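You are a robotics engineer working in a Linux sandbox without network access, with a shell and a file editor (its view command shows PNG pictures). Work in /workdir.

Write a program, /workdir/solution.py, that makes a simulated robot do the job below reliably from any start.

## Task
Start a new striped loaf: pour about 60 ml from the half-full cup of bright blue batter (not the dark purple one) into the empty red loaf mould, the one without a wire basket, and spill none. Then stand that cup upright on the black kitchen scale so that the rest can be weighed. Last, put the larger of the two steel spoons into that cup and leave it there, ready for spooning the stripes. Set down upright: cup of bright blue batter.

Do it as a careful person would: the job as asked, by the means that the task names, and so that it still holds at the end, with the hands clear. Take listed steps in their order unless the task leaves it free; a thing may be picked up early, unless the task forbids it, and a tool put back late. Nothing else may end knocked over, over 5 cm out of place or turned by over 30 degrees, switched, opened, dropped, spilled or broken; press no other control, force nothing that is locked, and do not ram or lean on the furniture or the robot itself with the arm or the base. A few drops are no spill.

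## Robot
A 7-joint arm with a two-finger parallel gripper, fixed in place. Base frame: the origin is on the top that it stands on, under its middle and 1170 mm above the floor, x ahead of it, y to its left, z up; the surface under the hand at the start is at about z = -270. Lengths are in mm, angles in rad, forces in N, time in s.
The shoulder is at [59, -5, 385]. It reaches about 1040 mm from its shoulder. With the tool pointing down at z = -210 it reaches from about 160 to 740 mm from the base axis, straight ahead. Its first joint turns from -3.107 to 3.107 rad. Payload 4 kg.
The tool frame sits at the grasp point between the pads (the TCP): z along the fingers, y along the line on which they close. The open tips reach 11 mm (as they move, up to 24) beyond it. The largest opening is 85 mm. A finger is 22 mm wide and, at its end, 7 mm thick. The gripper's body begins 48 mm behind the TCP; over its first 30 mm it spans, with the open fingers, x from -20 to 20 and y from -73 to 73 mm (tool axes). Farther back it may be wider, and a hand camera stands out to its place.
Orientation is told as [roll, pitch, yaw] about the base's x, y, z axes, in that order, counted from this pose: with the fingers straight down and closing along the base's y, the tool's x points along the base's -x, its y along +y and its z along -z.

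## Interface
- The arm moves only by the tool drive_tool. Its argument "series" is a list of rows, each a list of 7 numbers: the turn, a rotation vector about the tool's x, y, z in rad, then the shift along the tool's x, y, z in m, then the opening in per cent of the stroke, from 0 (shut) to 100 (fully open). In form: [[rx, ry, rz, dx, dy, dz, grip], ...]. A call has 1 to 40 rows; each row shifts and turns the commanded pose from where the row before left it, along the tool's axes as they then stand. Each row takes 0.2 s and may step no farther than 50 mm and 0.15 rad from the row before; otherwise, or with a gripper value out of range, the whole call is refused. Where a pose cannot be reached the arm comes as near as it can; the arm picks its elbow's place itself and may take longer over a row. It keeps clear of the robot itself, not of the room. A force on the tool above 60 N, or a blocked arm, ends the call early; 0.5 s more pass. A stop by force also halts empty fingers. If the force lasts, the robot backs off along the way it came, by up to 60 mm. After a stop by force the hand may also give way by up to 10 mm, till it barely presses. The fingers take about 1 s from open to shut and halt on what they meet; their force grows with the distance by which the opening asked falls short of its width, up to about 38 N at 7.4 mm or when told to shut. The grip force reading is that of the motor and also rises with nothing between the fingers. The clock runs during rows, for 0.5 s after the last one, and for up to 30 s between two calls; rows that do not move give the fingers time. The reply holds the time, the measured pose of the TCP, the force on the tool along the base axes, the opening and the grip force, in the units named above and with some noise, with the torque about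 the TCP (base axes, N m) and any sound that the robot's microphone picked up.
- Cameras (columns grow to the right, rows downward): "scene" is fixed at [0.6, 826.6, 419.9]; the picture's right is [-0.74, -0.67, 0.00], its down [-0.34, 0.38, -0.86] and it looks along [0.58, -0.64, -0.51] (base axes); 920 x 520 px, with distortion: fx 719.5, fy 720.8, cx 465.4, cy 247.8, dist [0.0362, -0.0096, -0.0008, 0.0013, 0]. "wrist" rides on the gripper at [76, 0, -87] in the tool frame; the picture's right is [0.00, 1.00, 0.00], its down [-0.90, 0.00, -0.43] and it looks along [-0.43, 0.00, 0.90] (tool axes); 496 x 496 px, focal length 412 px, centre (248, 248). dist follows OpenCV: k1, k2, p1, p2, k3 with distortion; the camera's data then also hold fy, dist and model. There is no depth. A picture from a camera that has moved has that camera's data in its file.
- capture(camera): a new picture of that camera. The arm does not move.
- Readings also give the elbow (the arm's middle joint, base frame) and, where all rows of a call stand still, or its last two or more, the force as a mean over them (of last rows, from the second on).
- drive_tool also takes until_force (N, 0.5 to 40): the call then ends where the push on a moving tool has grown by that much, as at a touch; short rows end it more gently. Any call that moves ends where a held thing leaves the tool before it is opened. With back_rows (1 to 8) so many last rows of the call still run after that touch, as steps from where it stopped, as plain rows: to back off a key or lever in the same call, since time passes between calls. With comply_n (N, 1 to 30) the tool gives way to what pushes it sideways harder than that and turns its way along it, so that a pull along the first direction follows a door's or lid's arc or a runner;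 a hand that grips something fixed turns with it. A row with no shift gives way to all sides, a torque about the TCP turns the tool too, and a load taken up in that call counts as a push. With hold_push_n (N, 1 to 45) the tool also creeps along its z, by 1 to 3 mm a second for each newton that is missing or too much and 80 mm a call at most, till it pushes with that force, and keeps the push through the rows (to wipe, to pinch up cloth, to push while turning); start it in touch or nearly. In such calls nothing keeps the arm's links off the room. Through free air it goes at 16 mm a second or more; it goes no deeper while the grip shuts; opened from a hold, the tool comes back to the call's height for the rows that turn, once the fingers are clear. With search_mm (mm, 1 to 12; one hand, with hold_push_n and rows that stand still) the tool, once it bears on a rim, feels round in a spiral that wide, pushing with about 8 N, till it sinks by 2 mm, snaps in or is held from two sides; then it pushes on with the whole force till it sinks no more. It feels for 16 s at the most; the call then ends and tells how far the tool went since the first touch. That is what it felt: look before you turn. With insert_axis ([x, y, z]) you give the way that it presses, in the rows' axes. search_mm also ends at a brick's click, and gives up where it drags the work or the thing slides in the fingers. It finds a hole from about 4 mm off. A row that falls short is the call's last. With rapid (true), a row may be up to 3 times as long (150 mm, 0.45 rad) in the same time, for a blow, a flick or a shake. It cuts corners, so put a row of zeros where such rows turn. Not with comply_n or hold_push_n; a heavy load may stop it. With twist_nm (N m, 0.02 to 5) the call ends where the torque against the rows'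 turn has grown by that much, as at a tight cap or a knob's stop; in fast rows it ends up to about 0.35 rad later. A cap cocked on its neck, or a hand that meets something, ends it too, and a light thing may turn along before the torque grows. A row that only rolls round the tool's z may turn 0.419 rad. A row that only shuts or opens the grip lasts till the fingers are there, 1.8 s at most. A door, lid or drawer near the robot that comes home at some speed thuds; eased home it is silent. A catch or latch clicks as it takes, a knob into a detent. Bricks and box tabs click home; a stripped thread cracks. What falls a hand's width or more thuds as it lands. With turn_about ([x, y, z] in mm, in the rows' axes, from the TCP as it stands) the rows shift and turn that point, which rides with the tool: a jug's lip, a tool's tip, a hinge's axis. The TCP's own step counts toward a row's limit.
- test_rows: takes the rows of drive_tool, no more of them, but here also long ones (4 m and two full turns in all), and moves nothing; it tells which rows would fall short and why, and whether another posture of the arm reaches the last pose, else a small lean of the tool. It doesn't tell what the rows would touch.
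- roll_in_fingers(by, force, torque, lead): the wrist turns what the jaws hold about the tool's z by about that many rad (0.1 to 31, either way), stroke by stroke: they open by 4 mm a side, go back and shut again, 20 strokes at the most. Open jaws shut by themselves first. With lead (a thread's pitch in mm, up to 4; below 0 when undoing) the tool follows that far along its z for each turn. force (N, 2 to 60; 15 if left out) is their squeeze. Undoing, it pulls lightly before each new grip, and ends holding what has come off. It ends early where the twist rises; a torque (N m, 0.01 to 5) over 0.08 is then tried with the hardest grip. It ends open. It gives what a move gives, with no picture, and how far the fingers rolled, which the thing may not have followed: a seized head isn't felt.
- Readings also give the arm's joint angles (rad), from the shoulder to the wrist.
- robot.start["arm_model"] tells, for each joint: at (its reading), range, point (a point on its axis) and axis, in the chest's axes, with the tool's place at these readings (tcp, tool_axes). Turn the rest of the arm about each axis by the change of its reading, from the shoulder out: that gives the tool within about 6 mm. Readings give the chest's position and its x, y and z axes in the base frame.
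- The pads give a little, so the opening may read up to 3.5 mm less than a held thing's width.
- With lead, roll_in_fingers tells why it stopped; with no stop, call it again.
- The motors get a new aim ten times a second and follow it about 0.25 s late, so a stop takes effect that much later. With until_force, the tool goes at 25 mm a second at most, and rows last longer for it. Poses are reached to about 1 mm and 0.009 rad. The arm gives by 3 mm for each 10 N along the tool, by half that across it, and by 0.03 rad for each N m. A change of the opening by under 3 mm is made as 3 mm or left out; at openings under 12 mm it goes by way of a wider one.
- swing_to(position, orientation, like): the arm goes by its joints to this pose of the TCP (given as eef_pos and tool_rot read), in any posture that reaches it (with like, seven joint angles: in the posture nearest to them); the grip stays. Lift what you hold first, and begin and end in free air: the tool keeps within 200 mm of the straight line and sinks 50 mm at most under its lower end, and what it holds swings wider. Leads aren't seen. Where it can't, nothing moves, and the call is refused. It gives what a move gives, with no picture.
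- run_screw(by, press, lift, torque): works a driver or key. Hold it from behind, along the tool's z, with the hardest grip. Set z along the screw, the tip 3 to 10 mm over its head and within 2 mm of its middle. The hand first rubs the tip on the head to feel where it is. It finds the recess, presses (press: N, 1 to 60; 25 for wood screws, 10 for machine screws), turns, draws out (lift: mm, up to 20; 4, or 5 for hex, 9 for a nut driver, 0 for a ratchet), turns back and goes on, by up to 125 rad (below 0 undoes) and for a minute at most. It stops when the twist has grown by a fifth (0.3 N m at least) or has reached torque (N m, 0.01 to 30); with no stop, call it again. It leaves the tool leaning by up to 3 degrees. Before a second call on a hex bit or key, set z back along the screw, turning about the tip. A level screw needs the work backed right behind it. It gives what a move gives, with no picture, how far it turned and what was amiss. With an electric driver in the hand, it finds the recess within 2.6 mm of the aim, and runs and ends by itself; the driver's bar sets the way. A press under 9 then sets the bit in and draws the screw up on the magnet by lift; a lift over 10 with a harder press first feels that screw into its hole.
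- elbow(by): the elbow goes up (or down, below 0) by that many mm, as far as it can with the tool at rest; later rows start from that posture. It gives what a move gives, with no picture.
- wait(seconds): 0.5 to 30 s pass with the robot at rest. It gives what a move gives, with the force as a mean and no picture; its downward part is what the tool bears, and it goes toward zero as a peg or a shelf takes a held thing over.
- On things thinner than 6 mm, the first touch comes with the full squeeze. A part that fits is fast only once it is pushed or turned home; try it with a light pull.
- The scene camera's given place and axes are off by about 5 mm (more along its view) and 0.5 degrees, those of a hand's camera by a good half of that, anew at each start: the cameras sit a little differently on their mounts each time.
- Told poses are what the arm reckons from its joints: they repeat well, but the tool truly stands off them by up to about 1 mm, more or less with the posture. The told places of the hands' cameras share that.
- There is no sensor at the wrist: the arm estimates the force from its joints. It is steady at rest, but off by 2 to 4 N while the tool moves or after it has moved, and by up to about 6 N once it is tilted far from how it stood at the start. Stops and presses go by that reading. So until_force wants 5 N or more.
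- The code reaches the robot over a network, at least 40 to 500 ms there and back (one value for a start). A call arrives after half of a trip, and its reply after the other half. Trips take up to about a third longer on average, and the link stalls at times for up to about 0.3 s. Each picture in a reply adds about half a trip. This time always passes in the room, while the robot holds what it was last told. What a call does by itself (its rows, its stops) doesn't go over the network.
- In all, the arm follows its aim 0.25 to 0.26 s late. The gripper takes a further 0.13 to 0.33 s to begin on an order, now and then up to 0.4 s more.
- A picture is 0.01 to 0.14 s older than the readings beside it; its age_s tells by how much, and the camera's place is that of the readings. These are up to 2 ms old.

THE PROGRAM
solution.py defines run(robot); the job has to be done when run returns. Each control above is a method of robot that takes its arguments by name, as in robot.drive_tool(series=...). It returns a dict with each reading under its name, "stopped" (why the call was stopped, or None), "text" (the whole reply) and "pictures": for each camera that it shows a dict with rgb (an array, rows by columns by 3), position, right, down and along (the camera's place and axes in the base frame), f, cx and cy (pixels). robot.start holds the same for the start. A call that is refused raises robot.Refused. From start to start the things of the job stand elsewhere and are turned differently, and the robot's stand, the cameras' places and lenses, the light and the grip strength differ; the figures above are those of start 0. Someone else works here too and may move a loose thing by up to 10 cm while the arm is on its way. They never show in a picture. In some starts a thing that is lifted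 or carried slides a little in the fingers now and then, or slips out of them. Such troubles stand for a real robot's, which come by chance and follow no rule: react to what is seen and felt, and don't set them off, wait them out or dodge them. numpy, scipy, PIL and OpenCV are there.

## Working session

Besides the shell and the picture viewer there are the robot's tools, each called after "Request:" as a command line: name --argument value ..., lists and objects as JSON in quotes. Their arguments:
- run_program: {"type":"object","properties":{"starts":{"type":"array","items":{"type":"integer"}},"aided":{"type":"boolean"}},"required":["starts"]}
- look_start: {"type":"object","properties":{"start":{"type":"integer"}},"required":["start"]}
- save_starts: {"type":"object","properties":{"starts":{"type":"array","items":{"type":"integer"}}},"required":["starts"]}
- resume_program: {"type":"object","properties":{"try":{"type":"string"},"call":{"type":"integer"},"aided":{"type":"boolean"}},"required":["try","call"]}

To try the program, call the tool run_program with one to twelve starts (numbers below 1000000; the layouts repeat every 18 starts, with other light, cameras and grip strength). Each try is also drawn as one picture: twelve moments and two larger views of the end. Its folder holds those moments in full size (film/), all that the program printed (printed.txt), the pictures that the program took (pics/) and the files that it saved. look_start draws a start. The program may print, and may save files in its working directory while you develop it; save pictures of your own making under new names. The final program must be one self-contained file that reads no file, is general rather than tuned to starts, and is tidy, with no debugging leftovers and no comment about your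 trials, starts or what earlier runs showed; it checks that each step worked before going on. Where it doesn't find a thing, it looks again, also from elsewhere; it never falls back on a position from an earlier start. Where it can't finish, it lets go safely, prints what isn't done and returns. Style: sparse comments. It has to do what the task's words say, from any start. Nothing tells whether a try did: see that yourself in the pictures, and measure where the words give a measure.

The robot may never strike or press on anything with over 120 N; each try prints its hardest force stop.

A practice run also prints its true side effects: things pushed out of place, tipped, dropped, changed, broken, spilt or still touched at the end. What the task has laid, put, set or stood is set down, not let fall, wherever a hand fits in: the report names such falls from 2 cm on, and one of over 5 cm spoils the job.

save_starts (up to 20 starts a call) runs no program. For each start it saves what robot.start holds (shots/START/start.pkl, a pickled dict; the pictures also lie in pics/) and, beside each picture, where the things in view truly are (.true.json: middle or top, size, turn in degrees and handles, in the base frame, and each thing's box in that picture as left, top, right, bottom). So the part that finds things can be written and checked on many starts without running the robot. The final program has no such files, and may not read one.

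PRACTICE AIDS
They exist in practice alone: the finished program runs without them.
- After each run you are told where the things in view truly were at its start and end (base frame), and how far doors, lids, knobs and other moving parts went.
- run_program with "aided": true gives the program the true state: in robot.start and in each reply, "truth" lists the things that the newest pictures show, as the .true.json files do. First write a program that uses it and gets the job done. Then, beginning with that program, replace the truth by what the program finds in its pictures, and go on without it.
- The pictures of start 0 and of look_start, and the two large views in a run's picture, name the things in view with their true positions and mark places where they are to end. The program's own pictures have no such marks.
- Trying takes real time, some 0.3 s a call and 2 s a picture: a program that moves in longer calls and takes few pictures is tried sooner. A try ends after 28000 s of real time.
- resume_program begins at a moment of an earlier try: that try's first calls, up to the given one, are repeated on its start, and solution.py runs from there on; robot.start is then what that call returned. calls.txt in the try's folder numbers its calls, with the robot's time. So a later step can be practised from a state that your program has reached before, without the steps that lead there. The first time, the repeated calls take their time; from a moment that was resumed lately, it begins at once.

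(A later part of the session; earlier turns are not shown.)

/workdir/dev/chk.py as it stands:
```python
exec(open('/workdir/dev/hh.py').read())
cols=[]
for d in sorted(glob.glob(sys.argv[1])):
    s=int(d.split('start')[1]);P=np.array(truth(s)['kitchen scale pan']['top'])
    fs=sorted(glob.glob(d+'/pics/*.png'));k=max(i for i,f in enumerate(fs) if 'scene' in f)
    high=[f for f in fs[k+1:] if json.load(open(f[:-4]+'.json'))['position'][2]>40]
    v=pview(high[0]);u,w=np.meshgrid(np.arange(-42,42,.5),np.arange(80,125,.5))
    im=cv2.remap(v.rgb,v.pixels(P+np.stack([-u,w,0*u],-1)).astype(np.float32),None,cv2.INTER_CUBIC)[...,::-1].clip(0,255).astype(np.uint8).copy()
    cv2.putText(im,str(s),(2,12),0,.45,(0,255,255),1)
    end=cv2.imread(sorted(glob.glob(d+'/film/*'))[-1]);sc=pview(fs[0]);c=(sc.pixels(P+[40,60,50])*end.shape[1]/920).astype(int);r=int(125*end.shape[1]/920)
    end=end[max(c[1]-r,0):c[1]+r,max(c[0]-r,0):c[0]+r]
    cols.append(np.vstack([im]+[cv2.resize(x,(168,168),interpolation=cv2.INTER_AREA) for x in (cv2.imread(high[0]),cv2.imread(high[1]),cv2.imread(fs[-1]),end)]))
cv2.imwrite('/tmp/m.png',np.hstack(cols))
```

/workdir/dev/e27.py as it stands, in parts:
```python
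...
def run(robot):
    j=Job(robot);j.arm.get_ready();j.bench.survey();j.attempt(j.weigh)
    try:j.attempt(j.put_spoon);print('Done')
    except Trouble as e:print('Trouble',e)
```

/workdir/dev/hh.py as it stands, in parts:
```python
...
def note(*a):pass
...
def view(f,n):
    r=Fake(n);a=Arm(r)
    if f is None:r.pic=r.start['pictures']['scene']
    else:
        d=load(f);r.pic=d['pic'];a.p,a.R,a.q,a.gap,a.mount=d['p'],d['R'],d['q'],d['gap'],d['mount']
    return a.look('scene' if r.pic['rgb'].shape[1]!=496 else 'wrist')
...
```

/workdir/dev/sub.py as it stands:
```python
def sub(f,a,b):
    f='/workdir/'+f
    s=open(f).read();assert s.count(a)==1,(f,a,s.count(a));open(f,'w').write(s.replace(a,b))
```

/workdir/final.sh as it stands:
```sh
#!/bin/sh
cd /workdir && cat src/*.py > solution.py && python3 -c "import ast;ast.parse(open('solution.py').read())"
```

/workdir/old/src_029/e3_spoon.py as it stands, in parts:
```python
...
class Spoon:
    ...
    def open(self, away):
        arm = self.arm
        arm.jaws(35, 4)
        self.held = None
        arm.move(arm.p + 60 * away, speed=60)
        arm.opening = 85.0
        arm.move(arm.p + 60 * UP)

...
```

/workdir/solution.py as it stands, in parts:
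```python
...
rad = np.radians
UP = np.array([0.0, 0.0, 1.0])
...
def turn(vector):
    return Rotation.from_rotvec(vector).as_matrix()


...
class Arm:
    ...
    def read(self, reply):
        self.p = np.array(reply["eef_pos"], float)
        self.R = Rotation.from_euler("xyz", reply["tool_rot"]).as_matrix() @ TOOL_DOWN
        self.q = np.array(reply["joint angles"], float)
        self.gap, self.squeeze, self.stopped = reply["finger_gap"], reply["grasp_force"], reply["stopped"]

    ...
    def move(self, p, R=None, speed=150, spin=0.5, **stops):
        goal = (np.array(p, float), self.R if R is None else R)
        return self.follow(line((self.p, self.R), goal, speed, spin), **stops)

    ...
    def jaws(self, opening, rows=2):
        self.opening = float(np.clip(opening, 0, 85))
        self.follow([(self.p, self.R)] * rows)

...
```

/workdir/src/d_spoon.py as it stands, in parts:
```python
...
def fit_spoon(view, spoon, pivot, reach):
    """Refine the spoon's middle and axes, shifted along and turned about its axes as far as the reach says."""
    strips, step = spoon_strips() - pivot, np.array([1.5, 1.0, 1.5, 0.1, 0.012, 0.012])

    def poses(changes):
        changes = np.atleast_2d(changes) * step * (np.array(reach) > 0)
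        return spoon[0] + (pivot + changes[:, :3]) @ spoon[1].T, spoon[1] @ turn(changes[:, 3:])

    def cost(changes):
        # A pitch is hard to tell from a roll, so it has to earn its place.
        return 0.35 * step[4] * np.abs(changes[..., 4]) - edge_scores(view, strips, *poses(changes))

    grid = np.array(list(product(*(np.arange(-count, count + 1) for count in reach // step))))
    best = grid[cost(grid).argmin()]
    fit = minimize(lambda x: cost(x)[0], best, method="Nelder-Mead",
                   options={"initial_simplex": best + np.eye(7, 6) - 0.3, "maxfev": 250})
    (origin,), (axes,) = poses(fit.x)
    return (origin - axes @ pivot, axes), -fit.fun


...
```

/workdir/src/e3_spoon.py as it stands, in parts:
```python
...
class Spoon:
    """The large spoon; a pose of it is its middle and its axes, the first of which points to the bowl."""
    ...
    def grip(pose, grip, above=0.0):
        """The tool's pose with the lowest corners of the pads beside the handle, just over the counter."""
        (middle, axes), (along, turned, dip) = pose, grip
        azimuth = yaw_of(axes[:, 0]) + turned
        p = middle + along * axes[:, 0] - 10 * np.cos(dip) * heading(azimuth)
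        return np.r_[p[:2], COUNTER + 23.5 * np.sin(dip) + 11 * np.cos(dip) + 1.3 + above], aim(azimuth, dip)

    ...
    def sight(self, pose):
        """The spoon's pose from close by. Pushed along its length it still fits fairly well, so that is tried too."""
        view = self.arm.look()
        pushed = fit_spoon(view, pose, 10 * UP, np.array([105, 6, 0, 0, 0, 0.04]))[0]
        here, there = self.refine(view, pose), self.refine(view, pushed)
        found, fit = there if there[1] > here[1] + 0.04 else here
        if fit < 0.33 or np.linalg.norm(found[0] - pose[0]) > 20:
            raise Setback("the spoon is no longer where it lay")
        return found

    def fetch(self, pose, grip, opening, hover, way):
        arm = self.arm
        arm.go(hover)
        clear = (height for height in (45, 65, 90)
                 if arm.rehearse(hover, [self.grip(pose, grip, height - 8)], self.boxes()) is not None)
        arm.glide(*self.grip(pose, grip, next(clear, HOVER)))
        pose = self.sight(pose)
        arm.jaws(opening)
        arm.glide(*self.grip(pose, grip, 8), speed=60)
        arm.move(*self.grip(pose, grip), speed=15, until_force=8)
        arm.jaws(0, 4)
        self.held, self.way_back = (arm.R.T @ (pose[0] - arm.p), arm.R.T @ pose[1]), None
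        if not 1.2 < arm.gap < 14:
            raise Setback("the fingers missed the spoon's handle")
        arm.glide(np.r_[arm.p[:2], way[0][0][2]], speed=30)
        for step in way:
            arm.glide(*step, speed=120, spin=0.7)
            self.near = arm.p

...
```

```bash
cat /tmp/bash_jobs.1000/9b325ac76154/stdout | cut -c1-150 | tail -70; cat /tmp/bash_jobs.1000/9b325ac76154/stderr; nproc
```

```text
time 2.4104284173495567
 false 1 026_start54/25_take.fet [21. 11.  0.] 0.32 0.68
 false 1 026_start56/37_take.fet [38. -7.  0.] 0.48 0.5
 false 1 026_start56/37_take.fet [-20.  12.   0.] 0.37 0.48
 real rejected 1 runs/026_start69/32_take.fetch_w.pkl 0.47 0.52
 false 1 026_start70/27_take.fet [ 49. -10.   0.] 0.38 0.36
 false 1 028_start58/27_take.fet [ 57. -14.   0.] 0.42 0.51
 false 1 030_start108/pics/176_w [ 64. -12.   0.] 0.41 0.51
 false 1 030_start109/pics/134_w [-41. -13.   0.] 0.3 0.36
 false 1 030_start111/pics/403_w [ 81. -13.   0.] 0.33 0.35
 false 1 030_start113/pics/105_w [26. -8.  0.] 0.49 0.5
 false 1 030_start114/pics/105_w [52. -8.  0.] 0.42 0.34
 false 1 030_start116/pics/121_w [90. -9.  0.] 0.33 0.41
 false 1 037_start124/pics/105_w [29.  8.  0.] 0.56 0.46
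 false 1 039_start126/pics/133_w [ 78. -15.   0.] 0.36 0.37
 false 1 039_start133/pics/103_w [82.  8.  0.] 0.38 0.43
 false 1 039_start133/pics/103_w [ 44. -12.   0.] 0.38 0.41
 real rejected 1 runs/043_start126/23_take.fetch_w.pkl 0.4 0.57
 false 1 043_start126/27_take.fe [67. -7.  0.] 0.4 0.42
 false 1 043_start133/21_take.fe [72. 12.  0.] 0.37 0.37
1 false accepts 17 of 119 real rejected 2
 false 2 026_start54/25_take.fet [21. 11.  0.] 0.32 0.66
 false 2 026_start56/37_take.fet [38. -7.  0.] 0.48 0.5
 false 2 026_start56/39_take.fet [-29.  -1.   0.] 0.41 0.45
 false 2 026_start69/28_take.fet [-49.   7.   0.] 0.35 0.36
 real rejected 2 runs/026_start69/32_take.fetch_w.pkl 0.47 0.53
 false 2 026_start70/27_take.fet [ 49. -10.   0.] 0.38 0.38
 false 2 028_start58/27_take.fet [ 57. -14.   0.] 0.42 0.49
 false 2 030_start108/pics/176_w [ 64. -12.   0.] 0.41 0.52
 false 2 030_start108/pics/205_w [-45. -14.   0.] 0.31 0.36
 real rejected 2 runs/030_start114/pics/105_wrist.png 0.53 0.58
 false 2 030_start114/pics/130_w [84.  8.  0.] 0.36 0.36
 false 2 039_start126/pics/133_w [ 78. -15.   0.] 0.36 0.37
 false 2 039_start134/pics/106_w [93. 11.  0.] 0.34 0.39
 real rejected 2 runs/043_start126/23_take.fetch_w.pkl 0.4 0.46
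2 false accepts 11 of 119 real rejected 3
 real rejected 3 runs/026_start69/32_take.fetch_w.pkl 0.47 0.52
 real rejected 3 runs/043_start126/23_take.fetch_w.pkl 0.4 0.57
 false 3 043_start126/27_take.fe [67. -7.  0.] 0.4 0.42
3 false accepts 1 of 119 real rejected 2

real	13m59.426s
user	24m4.521s
sys	3m0.962s
2
```

```bash
cd /workdir; python3 - <<'E'
exec(open('dev/sub.py').read())
sub('src/e3_spoon.py','np.array([105, 6, 0, 0, 0, 0.04])','np.array([105, 16, 0, 0, 0, 0.04])')
sub('src/e3_spoon.py','''        arm.move(*self.grip(pose, grip), speed=15, until_force=8)
        arm.jaws(0, 4)
''','''        p, R = self.grip(pose, grip)
        arm.move(p, R, speed=15, until_force=8)
        arm.jaws(0, 4)
''')
sub('src/e3_spoon.py','if not 1.2 < arm.gap < 14:','if not 1.2 < arm.gap < 14 or arm.p[2] > p[2] + 3:')
sub('src/d_spoon.py','''    best = grid[cost(grid).argmin()]
''','''    best = grid[np.concatenate([cost(part) for part in np.array_split(grid, len(grid) // 500 + 1)]).argmin()]
''')
E
cat > /tmp/t.py <<'E'
exec(open('/workdir/dev/hh.py').read())
class A:
    def look(s):return s.v
for f,p,yaw in (('runs/044_start134/21_fetch.sight_w.pkl',[447,561,-270],170.5),('runs/044_start134/28_fetch.sight_w.pkl',None,None)):
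    s=Spoon.__new__(Spoon);s.arm=A();s.arm.v=view(f,0)
    if p is None:
        import re
        L=open('runs/044_start134/moves.txt').read().split('\n');i=[k for k,l in enumerate(L) if '28_fetch' in l][0]
        print(L[i+1:i+4]);x=[float(t) for t in re.findall(r'-?\d+\.?\d*',L[i+2])];p,yaw=x[:3],x[5]
    t=time.process_time()
    try:print(s.sight((np.array(p,float),turn(rad(yaw)*UP)))[0])
    except Setback as e:print('Setback',e)
    print(time.process_time()-t)
E
python3 /tmp/t.py; ./final.sh; md5sum solution.py; awk 'length>120' solution.py | wc -l; grep -c "note(" solution.py; wc -l solution.py; sed -n 1,30p solution.py
```

```text
Setback the spoon is no longer where it lay
5.326925634999999
['# fit_spoon [ 399.7  396.1 -270. ] [ 0.   0.  96.8] 0.53', '# fit_spoon [ 401.2  396.  -269.9] [-7.4  0.1 96.5] 0.59', '# fit_spoon [ 401.2  396.  -269.9] [-7.4 -0.  96.5] 0.59']
[ 399.55  392.57 -269.9 ]
5.4981198440000005
7cab1b39dd4e1101ebff31e0ecad9705  solution.py
0
0
1241 solution.py
"""Pour 60 ml of blue batter into the empty mould, stand the cup on the scale, put the large spoon in it."""
from contextlib import suppress
from functools import cache
from itertools import product

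import cv2
import numpy as np
from scipy.ndimage import map_coordinates
from scipy.optimize import least_squares, minimize
from scipy.spatial.transform import Rotation

rad = np.radians
UP = np.array([0.0, 0.0, 1.0])
TOOL_DOWN = np.diag([-1.0, 1.0, -1.0])
COUNTER = -270.0
MOULD_TOP, PAN_TOP = COUNTER + 95, COUNTER + 19


class Trouble(Exception):
    """A step that cannot be completed."""


class Setback(Trouble):
    """A step that went wrong and is worth another try."""


def unit(v):
    return v / np.linalg.norm(v, axis=-1, keepdims=True)
```

```bash
cd /workdir; for n in 2000 8000; do sed -i -E "s#len\(grid\) // [0-9]+ \+ 1#len(grid) // $n + 1#" src/d_spoon.py; python3 /tmp/t.py | grep -v fit_spoon; done; cat > /tmp/p.py <<'E'
import cProfile,pstats
exec(open('/workdir/dev/hh.py').read())
v=view('runs/044_start134/28_fetch.sight_w.pkl',0)
cProfile.run("fit_spoon(v,(np.array([401,396,-270.]),turn(rad(96)*UP)),10*UP,np.array([105,16,0,0,0,.04]))",'/tmp/prof')
pstats.Stats('/tmp/prof').sort_stats('tottime').print_stats(6)
E
python3 /tmp/p.py | tail -14
```

```text
Setback the spoon is no longer where it lay
5.606141216
[ 399.55  392.57 -269.9 ]
5.346785865999999
Setback the spoon is no longer where it lay
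3.686976379
[ 399.55  392.57 -269.9 ]
3.567403649
         88504 function calls in 1.536 seconds

   Ordered by: internal time
   List reduced from 167 to 6 due to restriction <6>

   ncalls  tottime  percall  cumtime  percall filename:lineno(function)
     1020    0.717    0.001    0.717    0.001 {built-in method scipy.ndimage._nd_image.geometric_transform}
      255    0.428    0.002    0.449    0.002 <string>:32(pixels)
     1557    0.101    0.000    0.101    0.000 {method 'reduce' of 'numpy.ufunc' objects}
      255    0.055    0.000    1.504    0.006 <string>:19(edge_scores)
     2563    0.049    0.000    0.049    0.000 {built-in method numpy.asarray}
```

```bash
cd /workdir; ./final.sh; md5sum solution.py; awk 'length>120' solution.py | wc -l; cp solution.py old/solution_045.py
```

```text
d2b4bac752fbcaf0c45b11cb292b9b07  solution.py
0
```

Request:
run_program --starts '[136,137,138,139,140,141,142,143,144,145,146,147]'

```text
start 136: the program ran to its end; ended at 234 s after 106 calls; force stops 0; side effects: none; picture: runs/045_start136/film.png
truly, at the start (base frame, mm): cup of blue batter middle [500.0, 370.0, -220.0], turned 180.0 degrees; empty loaf mould middle [733.0, 296.0, -222.0], turned -1.0 degrees; kitchen scale pan top [420.0, 182.0, -251.0], turned 180.0 degrees; spoon middle [592.0, 503.0, -261.0], turned 13.0 degrees; lid middle [390.0, 20.0, -161.0], turned 170.0 degrees; kitchen scale middle [420.0, 200.0, -260.0], turned 180.0 degrees; kitchen scale tare button middle [365.0, 286.0, -251.0], slid to -0.0 (shut 0.0, open 2.0); bottle of patchouli oil middle [390.0, 20.0, -213.0], turned 170.0 degrees; swirl stick middle [275.0, 220.0, -267.0], turned -89.0 degrees; teaspoon middle [485.0, 80.0, -263.0], turned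 -99.0 degrees; alcohol spray trigger middle [454.0, -150.0, -90.0], turned to -0.0 degrees (shut 0.0, open 20.0); empty mixing cup middle [175.0, 280.0, -220.0], turned 180.0 degrees
truly, at the end (base frame, mm): cup of blue batter middle [421.0, 185.0, -201.0], turned 134.0 degrees; empty loaf mould middle [733.0, 296.0, -222.0], turned -1.0 degrees; kitchen scale pan top [420.0, 182.0, -251.0], turned 180.0 degrees; spoon middle [447.0, 163.0, -163.0], turned 141.0 degrees; lid middle [390.0, 20.0, -161.0], turned 170.0 degrees; kitchen scale middle [420.0, 200.0, -260.0], turned 180.0 degrees; kitchen scale tare button middle [365.0, 286.0, -251.0], slid to -0.0 (shut 0.0, open 2.0); bottle of patchouli oil middle [390.0, 20.0, -213.0], turned 170.0 degrees; teaspoon middle [485.0, 79.0, -263.0], turned -100.0 degrees; swirl stick middle [275.0, 220.0, -267.0], turned -89.0 degrees; empty mixing cup middle [175.0, 280.0, -220.0], turned 180.0 degrees; alcohol spray trigger middle [454.0, -150.0, -90.0], turned to -0.0 degrees (shut 0.0, open 20.0); alcohol spray middle [428.0, -135.0, -158.0], turned 150.0 degrees; kitchen roll middle [280.0, -150.0, -155.0], turned 180.0 degrees; wire basket middle [752.0, 136.0, -213.0], turned -169.0 degrees; rainbow soap loaf middle [750.0, 135.0, -218.0]
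truly, parts that move: kitchen scale tare button slides from 0 (shut) to 2 (open) mm: -0 at the start, -0 to -0 on the way, -0 at the end; alcohol spray trigger turns from 0 (shut) to 20 (open) degrees: -0 at the start, -0 to -0 on the way, -0 at the end; microwave door turns from 0 (shut) to 100 (open) degrees: 0 at the start, 0 to 0 on the way, 0 at the end
Done.

start 137: the program ran to its end; ended at 217 s after 103 calls; force stops 0; side effects: none; picture: runs/045_start137/film.png
truly, at the start (base frame, mm): cup of blue batter middle [332.0, 374.0, -220.0], turned -10.0 degrees; empty loaf mould middle [630.0, 331.0, -222.0], turned 171.0 degrees; kitchen scale pan top [370.0, 182.0, -251.0], turned 180.0 degrees; spoon middle [387.0, 516.0, -261.0], turned -1.0 degrees; kitchen scale tare button middle [315.0, 286.0, -251.0], slid to -0.0 (shut 0.0, open 2.0); kitchen scale middle [370.0, 200.0, -260.0], turned 180.0 degrees; lid middle [340.0, 20.0, -161.0], turned 170.0 degrees; empty mixing cup middle [125.0, 280.0, -220.0], turned 180.0 degrees; swirl stick middle [225.0, 220.0, -267.0], turned -89.0 degrees; bottle of patchouli oil middle [340.0, 20.0, -213.0], turned 170.0 degrees
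truly, at the end (base frame, mm): cup of blue batter middle [369.0, 187.0, -201.0], turned -46.0 degrees; empty loaf mould middle [630.0, 331.0, -222.0], turned 171.0 degrees; kitchen scale pan top [370.0, 182.0, -251.0], turned -180.0 degrees; spoon middle [391.0, 162.0, -164.0], turned 133.0 degrees; lid middle [340.0, 20.0, -161.0], turned 170.0 degrees; kitchen scale middle [370.0, 200.0, -260.0], turned -180.0 degrees; kitchen scale tare button middle [315.0, 286.0, -251.0], slid to -0.0 (shut 0.0, open 2.0); bottle of patchouli oil middle [340.0, 20.0, -213.0], turned 170.0 degrees; teaspoon middle [436.0, 78.0, -263.0], turned -100.0 degrees; swirl stick middle [225.0, 220.0, -267.0], turned -89.0 degrees; empty mixing cup middle [125.0, 280.0, -220.0], turned 180.0 degrees; alcohol spray trigger middle [404.0, -150.0, -90.0], turned to -0.0 degrees (shut 0.0, open 20.0); alcohol spray middle [378.0, -135.0, -158.0], turned 150.0 degrees; kitchen roll middle [230.0, -150.0, -155.0], turned 180.0 degrees; wire basket middle [702.0, 135.0, -213.0], turned -169.0 degrees; rainbow soap loaf middle [700.0, 134.0, -218.0]
truly, parts that move: kitchen scale tare button slides from 0 (shut) to 2 (open) mm: -0 at the start, -0 to -0 on the way, -0 at the end; microwave door turns from 0 (shut) to 100 (open) degrees: 0 at the start, 0 to 0 on the way, 0 at the end; microwave power dial turns from 0 (shut) to 180 (open) degrees: 180 at the start, 180 to 180 on the way, 180 at the end; alcohol spray trigger turns from 0 (shut) to 20 (open) degrees: -0 at the start, -0 to -0 on the way, -0 at the end
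Done.

start 138: the program ran to its end; ended at 212 s after 108 calls; force stops 0; side effects: none; picture: runs/045_start138/film.png
truly, at the start (base frame, mm): cup of blue batter middle [387.0, 384.0, -220.0], turned -157.0 degrees; empty loaf mould middle [723.0, 378.0, -222.0], turned -17.0 degrees; kitchen scale pan top [420.0, 182.0, -251.0], turned 180.0 degrees; spoon middle [541.0, 535.0, -261.0], turned -2.0 degrees; empty mixing cup middle [175.0, 280.0, -220.0], turned 180.0 degrees; microwave door middle [16.0, 142.0, -129.0], turned to 0.0 degrees (shut 0.0, open 100.0); sponge middle [10.0, 295.0, -254.0]; soap trimming middle [-31.0, 447.0, -266.0], turned -155.0 degrees; kitchen scale tare button middle [365.0, 286.0, -251.0], slid to -0.0 (shut 0.0, open 2.0); swirl stick middle [275.0, 220.0, -267.0], turned -89.0 degrees
truly, at the end (base frame, mm): cup of blue batter middle [416.0, 184.0, -201.0], turned 167.0 degrees; empty loaf mould middle [723.0, 378.0, -222.0], turned -17.0 degrees; kitchen scale pan top [420.0, 182.0, -251.0], turned 180.0 degrees; spoon middle [436.0, 156.0, -163.0], turned 127.0 degrees; lid middle [390.0, 20.0, -161.0], turned 170.0 degrees; kitchen scale middle [420.0, 200.0, -260.0], turned 180.0 degrees; kitchen scale tare button middle [365.0, 286.0, -251.0], slid to -0.0 (shut 0.0, open 2.0); bottle of patchouli oil middle [390.0, 20.0, -213.0], turned 170.0 degrees; teaspoon middle [485.0, 79.0, -263.0], turned -100.0 degrees; swirl stick middle [275.0, 220.0, -267.0], turned -89.0 degrees; empty mixing cup middle [175.0, 280.0, -220.0], turned 180.0 degrees; alcohol spray trigger middle [454.0, -150.0, -90.0], turned to -0.0 degrees (shut 0.0, open 20.0); alcohol spray middle [428.0, -135.0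, -158.0], turned 150.0 degrees; kitchen roll middle [280.0, -150.0, -155.0], turned 180.0 degrees; wire basket middle [752.0, 135.0, -213.0], turned -169.0 degrees; rainbow soap loaf middle [750.0, 134.0, -218.0]
truly, parts that move: microwave door turns from 0 (shut) to 100 (open) degrees: 0 at the start, 0 to 0 on the way, 0 at the end; kitchen scale tare button slides from 0 (shut) to 2 (open) mm: -0 at the start, -0 to -0 on the way, -0 at the end; microwave timer dial turns from 0 (shut) to 300 (open) degrees: 0 at the start, 0 to 0 on the way, 0 at the end; alcohol spray trigger turns from 0 (shut) to 20 (open) degrees: -0 at the start, -0 to -0 on the way, -0 at the end
Done.

start 139: the program ran to its end; ended at 265 s after 130 calls; force stops 0; side effects: none; picture: runs/045_start139/film.png
truly, at the start (base frame, mm): cup of blue batter middle [452.0, 382.0, -220.0], turned 77.0 degrees; empty loaf mould middle [747.0, 318.0, -222.0], turned -8.0 degrees; kitchen scale pan top [420.0, 182.0, -251.0], turned 180.0 degrees; spoon middle [497.0, 532.0, -261.0], turned -138.0 degrees; kitchen scale tare button middle [365.0, 286.0, -251.0], slid to -0.0 (shut 0.0, open 2.0); kitchen scale middle [420.0, 200.0, -260.0], turned 180.0 degrees
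truly, at the end (base frame, mm): cup of blue batter middle [420.0, 186.0, -201.0], turned 32.0 degrees; empty loaf mould middle [747.0, 318.0, -222.0], turned -8.0 degrees; kitchen scale pan top [420.0, 182.0, -251.0], turned 180.0 degrees; spoon middle [448.0, 166.0, -163.0], turned 145.0 degrees; lid middle [390.0, 20.0, -161.0], turned 170.0 degrees; kitchen scale middle [420.0, 200.0, -260.0], turned 180.0 degrees; kitchen scale tare button middle [365.0, 286.0, -251.0], slid to -0.0 (shut 0.0, open 2.0); bottle of patchouli oil middle [390.0, 20.0, -213.0], turned 170.0 degrees; teaspoon middle [485.0, 79.0, -263.0], turned -100.0 degrees; swirl stick middle [275.0, 220.0, -267.0], turned -89.0 degrees; empty mixing cup middle [175.0, 280.0, -220.0], turned 180.0 degrees; alcohol spray trigger middle [454.0, -150.0, -90.0], turned to -0.0 degrees (shut 0.0, open 20.0); alcohol spray middle [428.0, -135.0, -158.0], turned 150.0 degrees; kitchen roll middle [280.0, -150.0, -155.0], turned 180.0 degrees; wire basket middle [752.0, 135.0, -213.0], turned -169.0 degrees; rainbow soap loaf middle [750.0, 134.0, -218.0]
truly, parts that move: kitchen scale tare button slides from 0 (shut) to 2 (open) mm: -0 at the start, -0 to -0 on the way, -0 at the end; microwave door turns from 0 (shut) to 100 (open) degrees: 0 at the start, 0 to 0 on the way, 0 at the end; microwave timer dial turns from 0 (shut) to 300 (open) degrees: 0 at the start, 0 to 0 on the way, 0 at the end; alcohol spray trigger turns from 0 (shut) to 20 (open) degrees: -0 at the start, -0 to -0 on the way, -0 at the end
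Done.

start 140: the program ran to its end; ended at 228 s after 109 calls; force stops 0; side effects: none; picture: runs/045_start140/film.png
truly, at the start (base frame, mm): cup of blue batter middle [396.0, 384.0, -220.0], turned 46.0 degrees; empty loaf mould middle [750.0, 370.0, -222.0], turned 180.0 degrees; kitchen scale pan top [420.0, 182.0, -251.0], turned 180.0 degrees; spoon middle [513.0, 437.0, -261.0], turned 86.0 degrees; lid middle [-255.0, 550.0, -63.0], turned 160.0 degrees; soap trimming middle [-31.0, 447.0, -266.0], turned -155.0 degrees; soap trimming middle [-74.0, 477.0, -264.0], turned -108.0 degrees; empty mixing cup middle [175.0, 280.0, -220.0], turned 180.0 degrees
truly, at the end (base frame, mm): cup of blue batter middle [421.0, 182.0, -201.0], turned 10.0 degrees; empty loaf mould middle [750.0, 370.0, -222.0], turned 180.0 degrees; kitchen scale pan top [420.0, 182.0, -251.0], turned 180.0 degrees; spoon middle [448.0, 161.0, -162.0], turned 142.0 degrees; lid middle [390.0, 20.0, -161.0], turned 170.0 degrees; kitchen scale middle [420.0, 200.0, -260.0], turned 180.0 degrees; kitchen scale tare button middle [365.0, 286.0, -251.0], slid to -0.0 (shut 0.0, open 2.0); bottle of patchouli oil middle [390.0, 20.0, -213.0], turned 170.0 degrees; teaspoon middle [485.0, 79.0, -263.0], turned -100.0 degrees; swirl stick middle [275.0, 220.0, -267.0], turned -89.0 degrees; empty mixing cup middle [175.0, 280.0, -220.0], turned 180.0 degrees; alcohol spray trigger middle [454.0, -150.0, -90.0], turned to -0.0 degrees (shut 0.0, open 20.0); alcohol spray middle [428.0, -135.0, -158.0], turned 150.0 degrees; kitchen roll middle [280.0, -150.0, -155.0], turned 180.0 degrees; wire basket middle [752.0, 135.0, -213.0], turned -169.0 degrees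; rainbow soap loaf middle [750.0, 134.0, -218.0]
truly, parts that move: kitchen scale tare button slides from 0 (shut) to 2 (open) mm: -0 at the start, -0 to -0 on the way, -0 at the end; microwave door turns from 0 (shut) to 100 (open) degrees: 0 at the start, 0 to 0 on the way, 0 at the end; microwave power dial turns from 0 (shut) to 180 (open) degrees: 180 at the start, 180 to 180 on the way, 180 at the end; microwave timer dial turns from 0 (shut) to 300 (open) degrees: 0 at the start, 0 to 0 on the way, 0 at the end; top right drawer unit drawer slides from 0 (shut) to 475 (open) mm: 0 at the start, 0 to 0 on the way, 0 at the end; alcohol spray trigger turns from 0 (shut) to 20 (open) degrees: -0 at the start, -0 to -0 on the way, -0 at the end
Done.

start 141: the program ran to its end; ended at 410 s after 197 calls; force stops 0; side effects: none; picture: runs/045_start141/film.png
truly, at the start (base frame, mm): cup of blue batter middle [500.0, 370.0, -220.0], turned 180.0 degrees; empty loaf mould middle [717.0, 359.0, -222.0], turned 178.0 degrees; kitchen scale pan top [420.0, 182.0, -251.0], turned 180.0 degrees; spoon middle [530.0, 564.0, -261.0], turned -23.0 degrees; lid middle [390.0, 20.0, -161.0], turned 170.0 degrees; kitchen scale tare button middle [365.0, 286.0, -251.0], slid to -0.0 (shut 0.0, open 2.0); kitchen scale middle [420.0, 200.0, -260.0], turned 180.0 degrees; bottle of patchouli oil middle [390.0, 20.0, -213.0], turned 170.0 degrees; swirl stick middle [275.0, 220.0, -267.0], turned -89.0 degrees; empty mixing cup middle [175.0, 280.0, -220.0], turned 180.0 degrees; teaspoon middle [485.0, 80.0, -263.0], turned -99.0 degrees; alcohol spray trigger middle [454.0, -150.0, -90.0], turned to -0.0 degrees (shut 0.0, open 20.0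)
truly, at the end (base frame, mm): cup of blue batter middle [417.0, 182.0, -201.0], turned 137.0 degrees; empty loaf mould middle [717.0, 359.0, -222.0], turned 178.0 degrees; kitchen scale pan top [420.0, 182.0, -251.0], turned 180.0 degrees; spoon middle [446.0, 167.0, -158.0], turned 141.0 degrees; lid middle [390.0, 20.0, -161.0], turned 170.0 degrees; kitchen scale middle [420.0, 200.0, -260.0], turned 180.0 degrees; kitchen scale tare button middle [365.0, 286.0, -251.0], slid to -0.0 (shut 0.0, open 2.0); bottle of patchouli oil middle [390.0, 20.0, -213.0], turned 170.0 degrees; teaspoon middle [485.0, 79.0, -263.0], turned -100.0 degrees; swirl stick middle [275.0, 220.0, -267.0], turned -89.0 degrees; alcohol spray trigger middle [454.0, -150.0, -90.0], turned to -0.0 degrees (shut 0.0, open 20.0); empty mixing cup middle [175.0, 280.0, -220.0], turned 180.0 degrees; alcohol spray middle [428.0, -135.0, -158.0], turned 150.0 degrees; wire basket middle [752.0, 136.0, -213.0], turned -169.0 degrees; rainbow soap loaf middle [750.0, 135.0, -218.0]; kitchen roll middle [280.0, -150.0, -155.0], turned 180.0 degrees
truly, parts that move: kitchen scale tare button slides from 0 (shut) to 2 (open) mm: -0 at the start, -0 to -0 on the way, -0 at the end; alcohol spray trigger turns from 0 (shut) to 20 (open) degrees: -0 at the start, -0 to -0 on the way, -0 at the end; microwave door turns from 0 (shut) to 100 (open) degrees: 0 at the start, 0 to 0 on the way, 0 at the end; microwave power dial turns from 0 (shut) to 180 (open) degrees: 180 at the start, 180 to 180 on the way, 180 at the end; microwave timer dial turns from 0 (shut) to 300 (open) degrees: 0 at the start, 0 to 0 on the way, 0 at the end; top right drawer unit drawer slides from 0 (shut) to 475 (open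) mm: 0 at the start, 0 to 0 on the way, 0 at the end; right bench cupboard door turns from 0 (shut) to 108 (open) degrees: 0 at the start, 0 to 0 on the way, 0 at the end; second right drawer unit drawer slides from 0 (shut) to 475 (open) mm: 0 at the start, 0 to 0 on the way, 0 at the end
Trying again: the arm was stopped: stopped in row 6: the held thing left the tool; the commanded pose is now the measured one.
Trying again: the spoon is no longer where it lay.
Trying again: the arm was stopped: stopped in row 2: the held thing left the tool; the commanded pose is now the measured one.
Done.

start 142: the program ran to its end; ended at 263 s after 130 calls; force stops 0; side effects: none; picture: runs/045_start142/film.png
truly, at the start (base frame, mm): cup of blue batter middle [325.0, 376.0, -220.0], turned -165.0 degrees; empty loaf mould middle [684.0, 347.0, -222.0], turned 14.0 degrees; kitchen scale pan top [370.0, 182.0, -251.0], turned 180.0 degrees; spoon middle [663.0, 512.0, -261.0], turned -161.0 degrees; kitchen scale tare button middle [315.0, 286.0, -251.0], slid to -0.0 (shut 0.0, open 2.0); kitchen scale middle [370.0, 200.0, -260.0], turned 180.0 degrees
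truly, at the end (base frame, mm): cup of blue batter middle [374.0, 185.0, -201.0], turned 164.0 degrees; empty loaf mould middle [684.0, 347.0, -222.0], turned 14.0 degrees; kitchen scale pan top [370.0, 182.0, -251.0], turned 180.0 degrees; spoon middle [402.0, 165.0, -163.0], turned 147.0 degrees; lid middle [340.0, 20.0, -161.0], turned 170.0 degrees; kitchen scale middle [370.0, 200.0, -260.0], turned 180.0 degrees; kitchen scale tare button middle [315.0, 286.0, -251.0], slid to -0.0 (shut 0.0, open 2.0); bottle of patchouli oil middle [340.0, 20.0, -213.0], turned 170.0 degrees; teaspoon middle [435.0, 79.0, -263.0], turned -100.0 degrees; swirl stick middle [225.0, 220.0, -267.0], turned -89.0 degrees; empty mixing cup middle [125.0, 280.0, -220.0], turned 180.0 degrees; alcohol spray middle [378.0, -135.0, -158.0], turned 150.0 degrees; wire basket middle [702.0, 135.0, -213.0], turned -169.0 degrees; rainbow soap loaf middle [700.0, 134.0, -218.0]; kitchen roll middle [230.0, -150.0, -155.0], turned 180.0 degrees; loaf mould middle [700.0, 135.0, -217.0], turned -169.0 degrees
truly, parts that move: kitchen scale tare button slides from 0 (shut) to 2 (open) mm: -0 at the start, -0 to -0 on the way, -0 at the end; microwave door turns from 0 (shut) to 100 (open) degrees: 0 at the start, 0 to 0 on the way, 0 at the end
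Done.

start 143: the program ran to its end; ended at 234 s after 107 calls; force stops 0; side effects: none; picture: runs/045_start143/film.png
truly, at the start (base frame, mm): cup of blue batter middle [450.0, 370.0, -220.0], turned 180.0 degrees; empty loaf mould middle [684.0, 357.0, -222.0], turned -179.0 degrees; kitchen scale pan top [370.0, 182.0, -251.0], turned 180.0 degrees; spoon middle [589.0, 466.0, -261.0], turned -11.0 degrees; jar of charcoal powder middle [808.0, -158.0, 272.0], turned 177.0 degrees; cup of green batter middle [830.0, 10.0, -220.0], turned 180.0 degrees; rainbow soap loaf middle [700.0, 134.0, -218.0]; wire basket middle [702.0, 135.0, -213.0], turned -169.0 degrees; loaf mould middle [700.0, 135.0, -217.0], turned -169.0 degrees; cup of purple batter middle [730.0, -115.0, -220.0], turned -165.0 degrees; cup of orange batter middle [625.0, -100.0, -220.0], turned 170.0 degrees; cup of red batter middle [935.0, -120.0, -220.0], turned -150.0 degrees; infrared thermometer middle [1067.0, -8.0, -196.0], turned -105.0 degrees; trigger of the thermometer middle [1066.0, -10.0, -185.0], slid to -0.0 (shut 0.0, open 5.0); cup of yellow batter middle [520.0, -125.0, -220.0], turned -175.0 degrees; alcohol spray trigger middle [404.0, -150.0, -90.0], turned to -0.0 degrees (shut 0.0, open 20.0)
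truly, at the end (base frame, mm): cup of blue batter middle [371.0, 184.0, -201.0], turned 139.0 degrees; empty loaf mould middle [684.0, 357.0, -222.0], turned -179.0 degrees; kitchen scale pan top [370.0, 182.0, -251.0], turned 180.0 degrees; spoon middle [376.0, 149.0, -162.0], turned 98.0 degrees; lid middle [340.0, 20.0, -161.0], turned 170.0 degrees; kitchen scale middle [370.0, 200.0, -260.0], turned 180.0 degrees; bottle of patchouli oil middle [340.0, 20.0, -213.0], turned 170.0 degrees; kitchen scale tare button middle [315.0, 286.0, -251.0], slid to -0.0 (shut 0.0, open 2.0); teaspoon middle [435.0, 79.0, -263.0], turned -100.0 degrees; swirl stick middle [225.0, 220.0, -267.0], turned -89.0 degrees; alcohol spray trigger middle [404.0, -150.0, -90.0], turned to -0.0 degrees (shut 0.0, open 20.0); empty mixing cup middle [125.0, 280.0, -220.0], turned 180.0 degrees; alcohol spray middle [378.0, -135.0, -158.0], turned 150.0 degrees; kitchen roll middle [230.0, -150.0, -155.0], turned 180.0 degrees; wire basket middle [702.0, 135.0, -213.0], turned -169.0 degrees; rainbow soap loaf middle [700.0, 134.0, -218.0]
truly, parts that move: trigger of the thermometer slides from 0 (shut) to 5 (open) mm: -0 at the start, -0 to -0 on the way, -0 at the end; alcohol spray trigger turns from 0 (shut) to 20 (open) degrees: -0 at the start, -0 to -0 on the way, -0 at the end; kitchen scale tare button slides from 0 (shut) to 2 (open) mm: -0 at the start, -0 to -0 on the way, -0 at the end; microwave door turns from 0 (shut) to 100 (open) degrees: 0 at the start, 0 to 0 on the way, 0 at the end; microwave power dial turns from 0 (shut) to 180 (open) degrees: 180 at the start, 180 to 180 on the way, 180 at the end
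Done.

start 144: the program ran to its end; ended at 320 s after 156 calls; force stops 0; side effects: none; picture: runs/045_start144/film.png
truly, at the start (base frame, mm): cup of blue batter middle [441.0, 386.0, -220.0], turned -55.0 degrees; empty loaf mould middle [711.0, 326.0, -222.0], turned 172.0 degrees; kitchen scale pan top [420.0, 182.0, -251.0], turned 180.0 degrees; spoon middle [688.0, 529.0, -261.0], turned -154.0 degrees; kitchen scale tare button middle [365.0, 286.0, -251.0], slid to -0.0 (shut 0.0, open 2.0); lid middle [390.0, 20.0, -161.0], turned 170.0 degrees; kitchen scale middle [420.0, 200.0, -260.0], turned 180.0 degrees; empty mixing cup middle [175.0, 280.0, -220.0], turned 180.0 degrees; swirl stick middle [275.0, 220.0, -267.0], turned -89.0 degrees; bottle of patchouli oil middle [390.0, 20.0, -213.0], turned 170.0 degrees
truly, at the end (base frame, mm): cup of blue batter middle [421.0, 185.0, -201.0], turned -93.0 degrees; empty loaf mould middle [711.0, 326.0, -222.0], turned 172.0 degrees; kitchen scale pan top [420.0, 182.0, -251.0], turned 180.0 degrees; spoon middle [448.0, 165.0, -163.0], turned 142.0 degrees; lid middle [390.0, 20.0, -161.0], turned 170.0 degrees; kitchen scale middle [420.0, 200.0, -260.0], turned 180.0 degrees; kitchen scale tare button middle [365.0, 286.0, -251.0], slid to -0.0 (shut 0.0, open 2.0); bottle of patchouli oil middle [390.0, 20.0, -213.0], turned 170.0 degrees; teaspoon middle [485.0, 79.0, -263.0], turned -100.0 degrees; swirl stick middle [275.0, 220.0, -267.0], turned -89.0 degrees; empty mixing cup middle [175.0, 280.0, -220.0], turned 180.0 degrees; alcohol spray trigger middle [454.0, -150.0, -90.0], turned to -0.0 degrees (shut 0.0, open 20.0); alcohol spray middle [428.0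, -135.0, -158.0], turned 150.0 degrees; kitchen roll middle [280.0, -150.0, -155.0], turned 180.0 degrees; wire basket middle [752.0, 135.0, -213.0], turned -169.0 degrees; rainbow soap loaf middle [750.0, 134.0, -218.0]
truly, parts that move: kitchen scale tare button slides from 0 (shut) to 2 (open) mm: -0 at the start, -0 to -0 on the way, -0 at the end; microwave door turns from 0 (shut) to 100 (open) degrees: 0 at the start, 0 to 0 on the way, 0 at the end; microwave power dial turns from 0 (shut) to 180 (open) degrees: 180 at the start, 180 to 180 on the way, 180 at the end; microwave timer dial turns from 0 (shut) to 300 (open) degrees: 0 at the start, 0 to 0 on the way, 0 at the end; top right drawer unit drawer slides from 0 (shut) to 475 (open) mm: 0 at the start, 0 to 0 on the way, 0 at the end; alcohol spray trigger turns from 0 (shut) to 20 (open) degrees: -0 at the start, -0 to -0 on the way, -0 at the end
Done.

start 145: the program ran to its end; ended at 390 s after 162 calls; force stops 0; side effects: none; picture: runs/045_start145/film.png
truly, at the start (base frame, mm): cup of blue batter middle [450.0, 420.0, -220.0], turned 180.0 degrees; empty loaf mould middle [700.0, 420.0, -222.0], turned 180.0 degrees; kitchen scale pan top [370.0, 232.0, -251.0], turned 180.0 degrees; spoon middle [460.0, 571.0, -261.0], turned -88.0 degrees; lid middle [340.0, 70.0, -161.0], turned 170.0 degrees; alcohol spray trigger middle [404.0, -100.0, -90.0], turned to -0.0 degrees (shut 0.0, open 20.0); bottle of patchouli oil middle [340.0, 70.0, -213.0], turned 170.0 degrees; kitchen scale middle [370.0, 250.0, -260.0], turned 180.0 degrees; alcohol spray middle [378.0, -85.0, -158.0], turned 150.0 degrees; teaspoon middle [435.0, 129.0, -263.0], turned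 -99.0 degrees; kitchen roll middle [230.0, -100.0, -155.0], turned 180.0 degrees; kitchen scale tare button middle [315.0, 336.0, -251.0], slid to -0.0 (shut 0.0, open 2.0); swirl stick middle [225.0, 270.0, -267.0], turned -89.0 degrees; microwave plug middle [305.0, -191.0, -100.0], turned 180.0 degrees; empty mixing cup middle [125.0, 330.0, -220.0], turned 180.0 degrees; microwave door middle [-34.0, 192.0, -129.0], turned to 0.0 degrees (shut 0.0, open 100.0)
truly, at the end (base frame, mm): cup of blue batter middle [373.0, 232.0, -201.0], turned 121.0 degrees; empty loaf mould middle [700.0, 420.0, -222.0], turned 180.0 degrees; kitchen scale pan top [370.0, 232.0, -251.0], turned 180.0 degrees; spoon middle [386.0, 205.0, -167.0], turned 118.0 degrees; lid middle [340.0, 70.0, -161.0], turned 170.0 degrees; kitchen scale middle [370.0, 250.0, -260.0], turned 180.0 degrees; kitchen scale tare button middle [315.0, 336.0, -251.0], slid to -0.0 (shut 0.0, open 2.0); bottle of patchouli oil middle [340.0, 70.0, -213.0], turned 170.0 degrees; teaspoon middle [435.0, 129.0, -263.0], turned -100.0 degrees; swirl stick middle [225.0, 270.0, -267.0], turned -89.0 degrees; empty mixing cup middle [125.0, 330.0, -220.0], turned 180.0 degrees; alcohol spray trigger middle [404.0, -100.0, -90.0], turned to -0.0 degrees (shut 0.0, open 20.0); alcohol spray middle [378.0, -85.0, -158.0], turned 150.0 degrees; kitchen roll middle [230.0, -100.0, -155.0], turned 180.0 degrees; wire basket middle [702.0, 185.0, -213.0], turned -169.0 degrees; rainbow soap loaf middle [700.0, 184.0, -218.0]
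truly, parts that move: alcohol spray trigger turns from 0 (shut) to 20 (open) degrees: -0 at the start, -0 to -0 on the way, -0 at the end; kitchen scale tare button slides from 0 (shut) to 2 (open) mm: -0 at the start, -0 to -0 on the way, -0 at the end; microwave door turns from 0 (shut) to 100 (open) degrees: 0 at the start, 0 to 0 on the way, 0 at the end
Trying again: the spoon is no longer where it lay.
Trying again: the spoon is no longer where it lay.
Done.

start 146: the program ran to its end; ended at 216 s after 105 calls; force stops 0; side effects: none; picture: runs/045_start146/film.png
truly, at the start (base frame, mm): cup of blue batter middle [500.0, 370.0, -220.0], turned 180.0 degrees; empty loaf mould middle [746.0, 334.0, -222.0], turned 171.0 degrees; kitchen scale pan top [420.0, 182.0, -251.0], turned 180.0 degrees; spoon middle [655.0, 520.0, -261.0], turned 16.0 degrees; kitchen scale tare button middle [365.0, 286.0, -251.0], slid to -0.0 (shut 0.0, open 2.0); empty mixing cup middle [175.0, 280.0, -220.0], turned 180.0 degrees; kitchen scale middle [420.0, 200.0, -260.0], turned 180.0 degrees; swirl stick middle [275.0, 220.0, -267.0], turned -89.0 degrees; lid middle [390.0, 20.0, -161.0], turned 170.0 degrees
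truly, at the end (base frame, mm): cup of blue batter middle [422.0, 187.0, -201.0], turned 133.0 degrees; empty loaf mould middle [746.0, 334.0, -222.0], turned 171.0 degrees; kitchen scale pan top [420.0, 182.0, -251.0], turned 180.0 degrees; spoon middle [449.0, 166.0, -163.0], turned 143.0 degrees; lid middle [390.0, 20.0, -161.0], turned 170.0 degrees; kitchen scale middle [420.0, 200.0, -260.0], turned 180.0 degrees; kitchen scale tare button middle [365.0, 286.0, -251.0], slid to -0.0 (shut 0.0, open 2.0); bottle of patchouli oil middle [390.0, 20.0, -213.0], turned 170.0 degrees; teaspoon middle [485.0, 79.0, -263.0], turned -100.0 degrees; swirl stick middle [275.0, 220.0, -267.0], turned -89.0 degrees; empty mixing cup middle [175.0, 280.0, -220.0], turned 180.0 degrees; alcohol spray trigger middle [454.0, -150.0, -90.0], turned to -0.0 degrees (shut 0.0, open 20.0); alcohol spray middle [428.0, -135.0, -158.0], turned 150.0 degrees; wire basket middle [752.0, 135.0, -213.0], turned -169.0 degrees; rainbow soap loaf middle [750.0, 134.0, -218.0]; kitchen roll middle [280.0, -150.0, -155.0], turned 180.0 degrees
truly, parts that move: kitchen scale tare button slides from 0 (shut) to 2 (open) mm: -0 at the start, -0 to -0 on the way, -0 at the end; microwave door turns from 0 (shut) to 100 (open) degrees: 0 at the start, 0 to 0 on the way, 0 at the end; microwave timer dial turns from 0 (shut) to 300 (open) degrees: 0 at the start, 0 to 0 on the way, 0 at the end; alcohol spray trigger turns from 0 (shut) to 20 (open) degrees: -0 at the start, -0 to -0 on the way, -0 at the end
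Done.

start 147: the program ran to its end; ended at 267 s after 130 calls; force stops 0; side effects: none; picture: runs/045_start147/film.png
truly, at the start (base frame, mm): cup of blue batter middle [500.0, 370.0, -220.0], turned 180.0 degrees; empty loaf mould middle [719.0, 382.0, -222.0], turned -13.0 degrees; kitchen scale pan top [420.0, 182.0, -251.0], turned 180.0 degrees; spoon middle [631.0, 547.0, -261.0], turned 20.0 degrees; kitchen scale tare button middle [365.0, 286.0, -251.0], slid to -0.0 (shut 0.0, open 2.0); lid middle [390.0, 20.0, -161.0], turned 170.0 degrees; kitchen scale middle [420.0, 200.0, -260.0], turned 180.0 degrees; swirl stick middle [275.0, 220.0, -267.0], turned -89.0 degrees
truly, at the end (base frame, mm): cup of blue batter middle [422.0, 184.0, -201.0], turned 134.0 degrees; empty loaf mould middle [719.0, 382.0, -222.0], turned -13.0 degrees; kitchen scale pan top [420.0, 182.0, -251.0], turned 180.0 degrees; spoon middle [449.0, 163.0, -163.0], turned 143.0 degrees; lid middle [390.0, 20.0, -161.0], turned 170.0 degrees; kitchen scale middle [420.0, 200.0, -260.0], turned 180.0 degrees; kitchen scale tare button middle [365.0, 286.0, -251.0], slid to -0.0 (shut 0.0, open 2.0); bottle of patchouli oil middle [390.0, 20.0, -213.0], turned 170.0 degrees; teaspoon middle [485.0, 79.0, -263.0], turned -100.0 degrees; swirl stick middle [275.0, 220.0, -267.0], turned -89.0 degrees; alcohol spray trigger middle [454.0, -150.0, -90.0], turned to -0.0 degrees (shut 0.0, open 20.0); alcohol spray middle [428.0, -135.0, -158.0], turned 150.0 degrees; wire basket middle [752.0, 135.0, -213.0], turned -169.0 degrees; rainbow soap loaf middle [750.0, 134.0, -218.0]; kitchen roll middle [280.0, -150.0, -155.0], turned 180.0 degrees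; loaf mould middle [750.0, 135.0, -217.0], turned -169.0 degrees
truly, parts that move: kitchen scale tare button slides from 0 (shut) to 2 (open) mm: -0 at the start, -0 to -0 on the way, -0 at the end; microwave door turns from 0 (shut) to 100 (open) degrees: 0 at the start, 0 to 0 on the way, 0 at the end; alcohol spray trigger turns from 0 (shut) to 20 (open) degrees: -0 at the start, -0 to -0 on the way, -0 at the end
Done.
```

```bash
cd /workdir; python3 dev/chk.py 'runs/045*'; python3 -c "
import cv2
m=cv2.imread('/tmp/m.png');h,w=m.shape[:2];print(m.shape)
cv2.imwrite('/tmp/m1.png',cv2.resize(m[:,:w//2],None,fx=1.4,fy=1.4,interpolation=cv2.INTER_CUBIC));cv2.imwrite('/tmp/m2.png',cv2.resize(m[:,w//2:],None,fx=1.4,fy=1.4,interpolation=cv2.INTER_CUBIC))"
```

```text
(762, 2016, 3)
```

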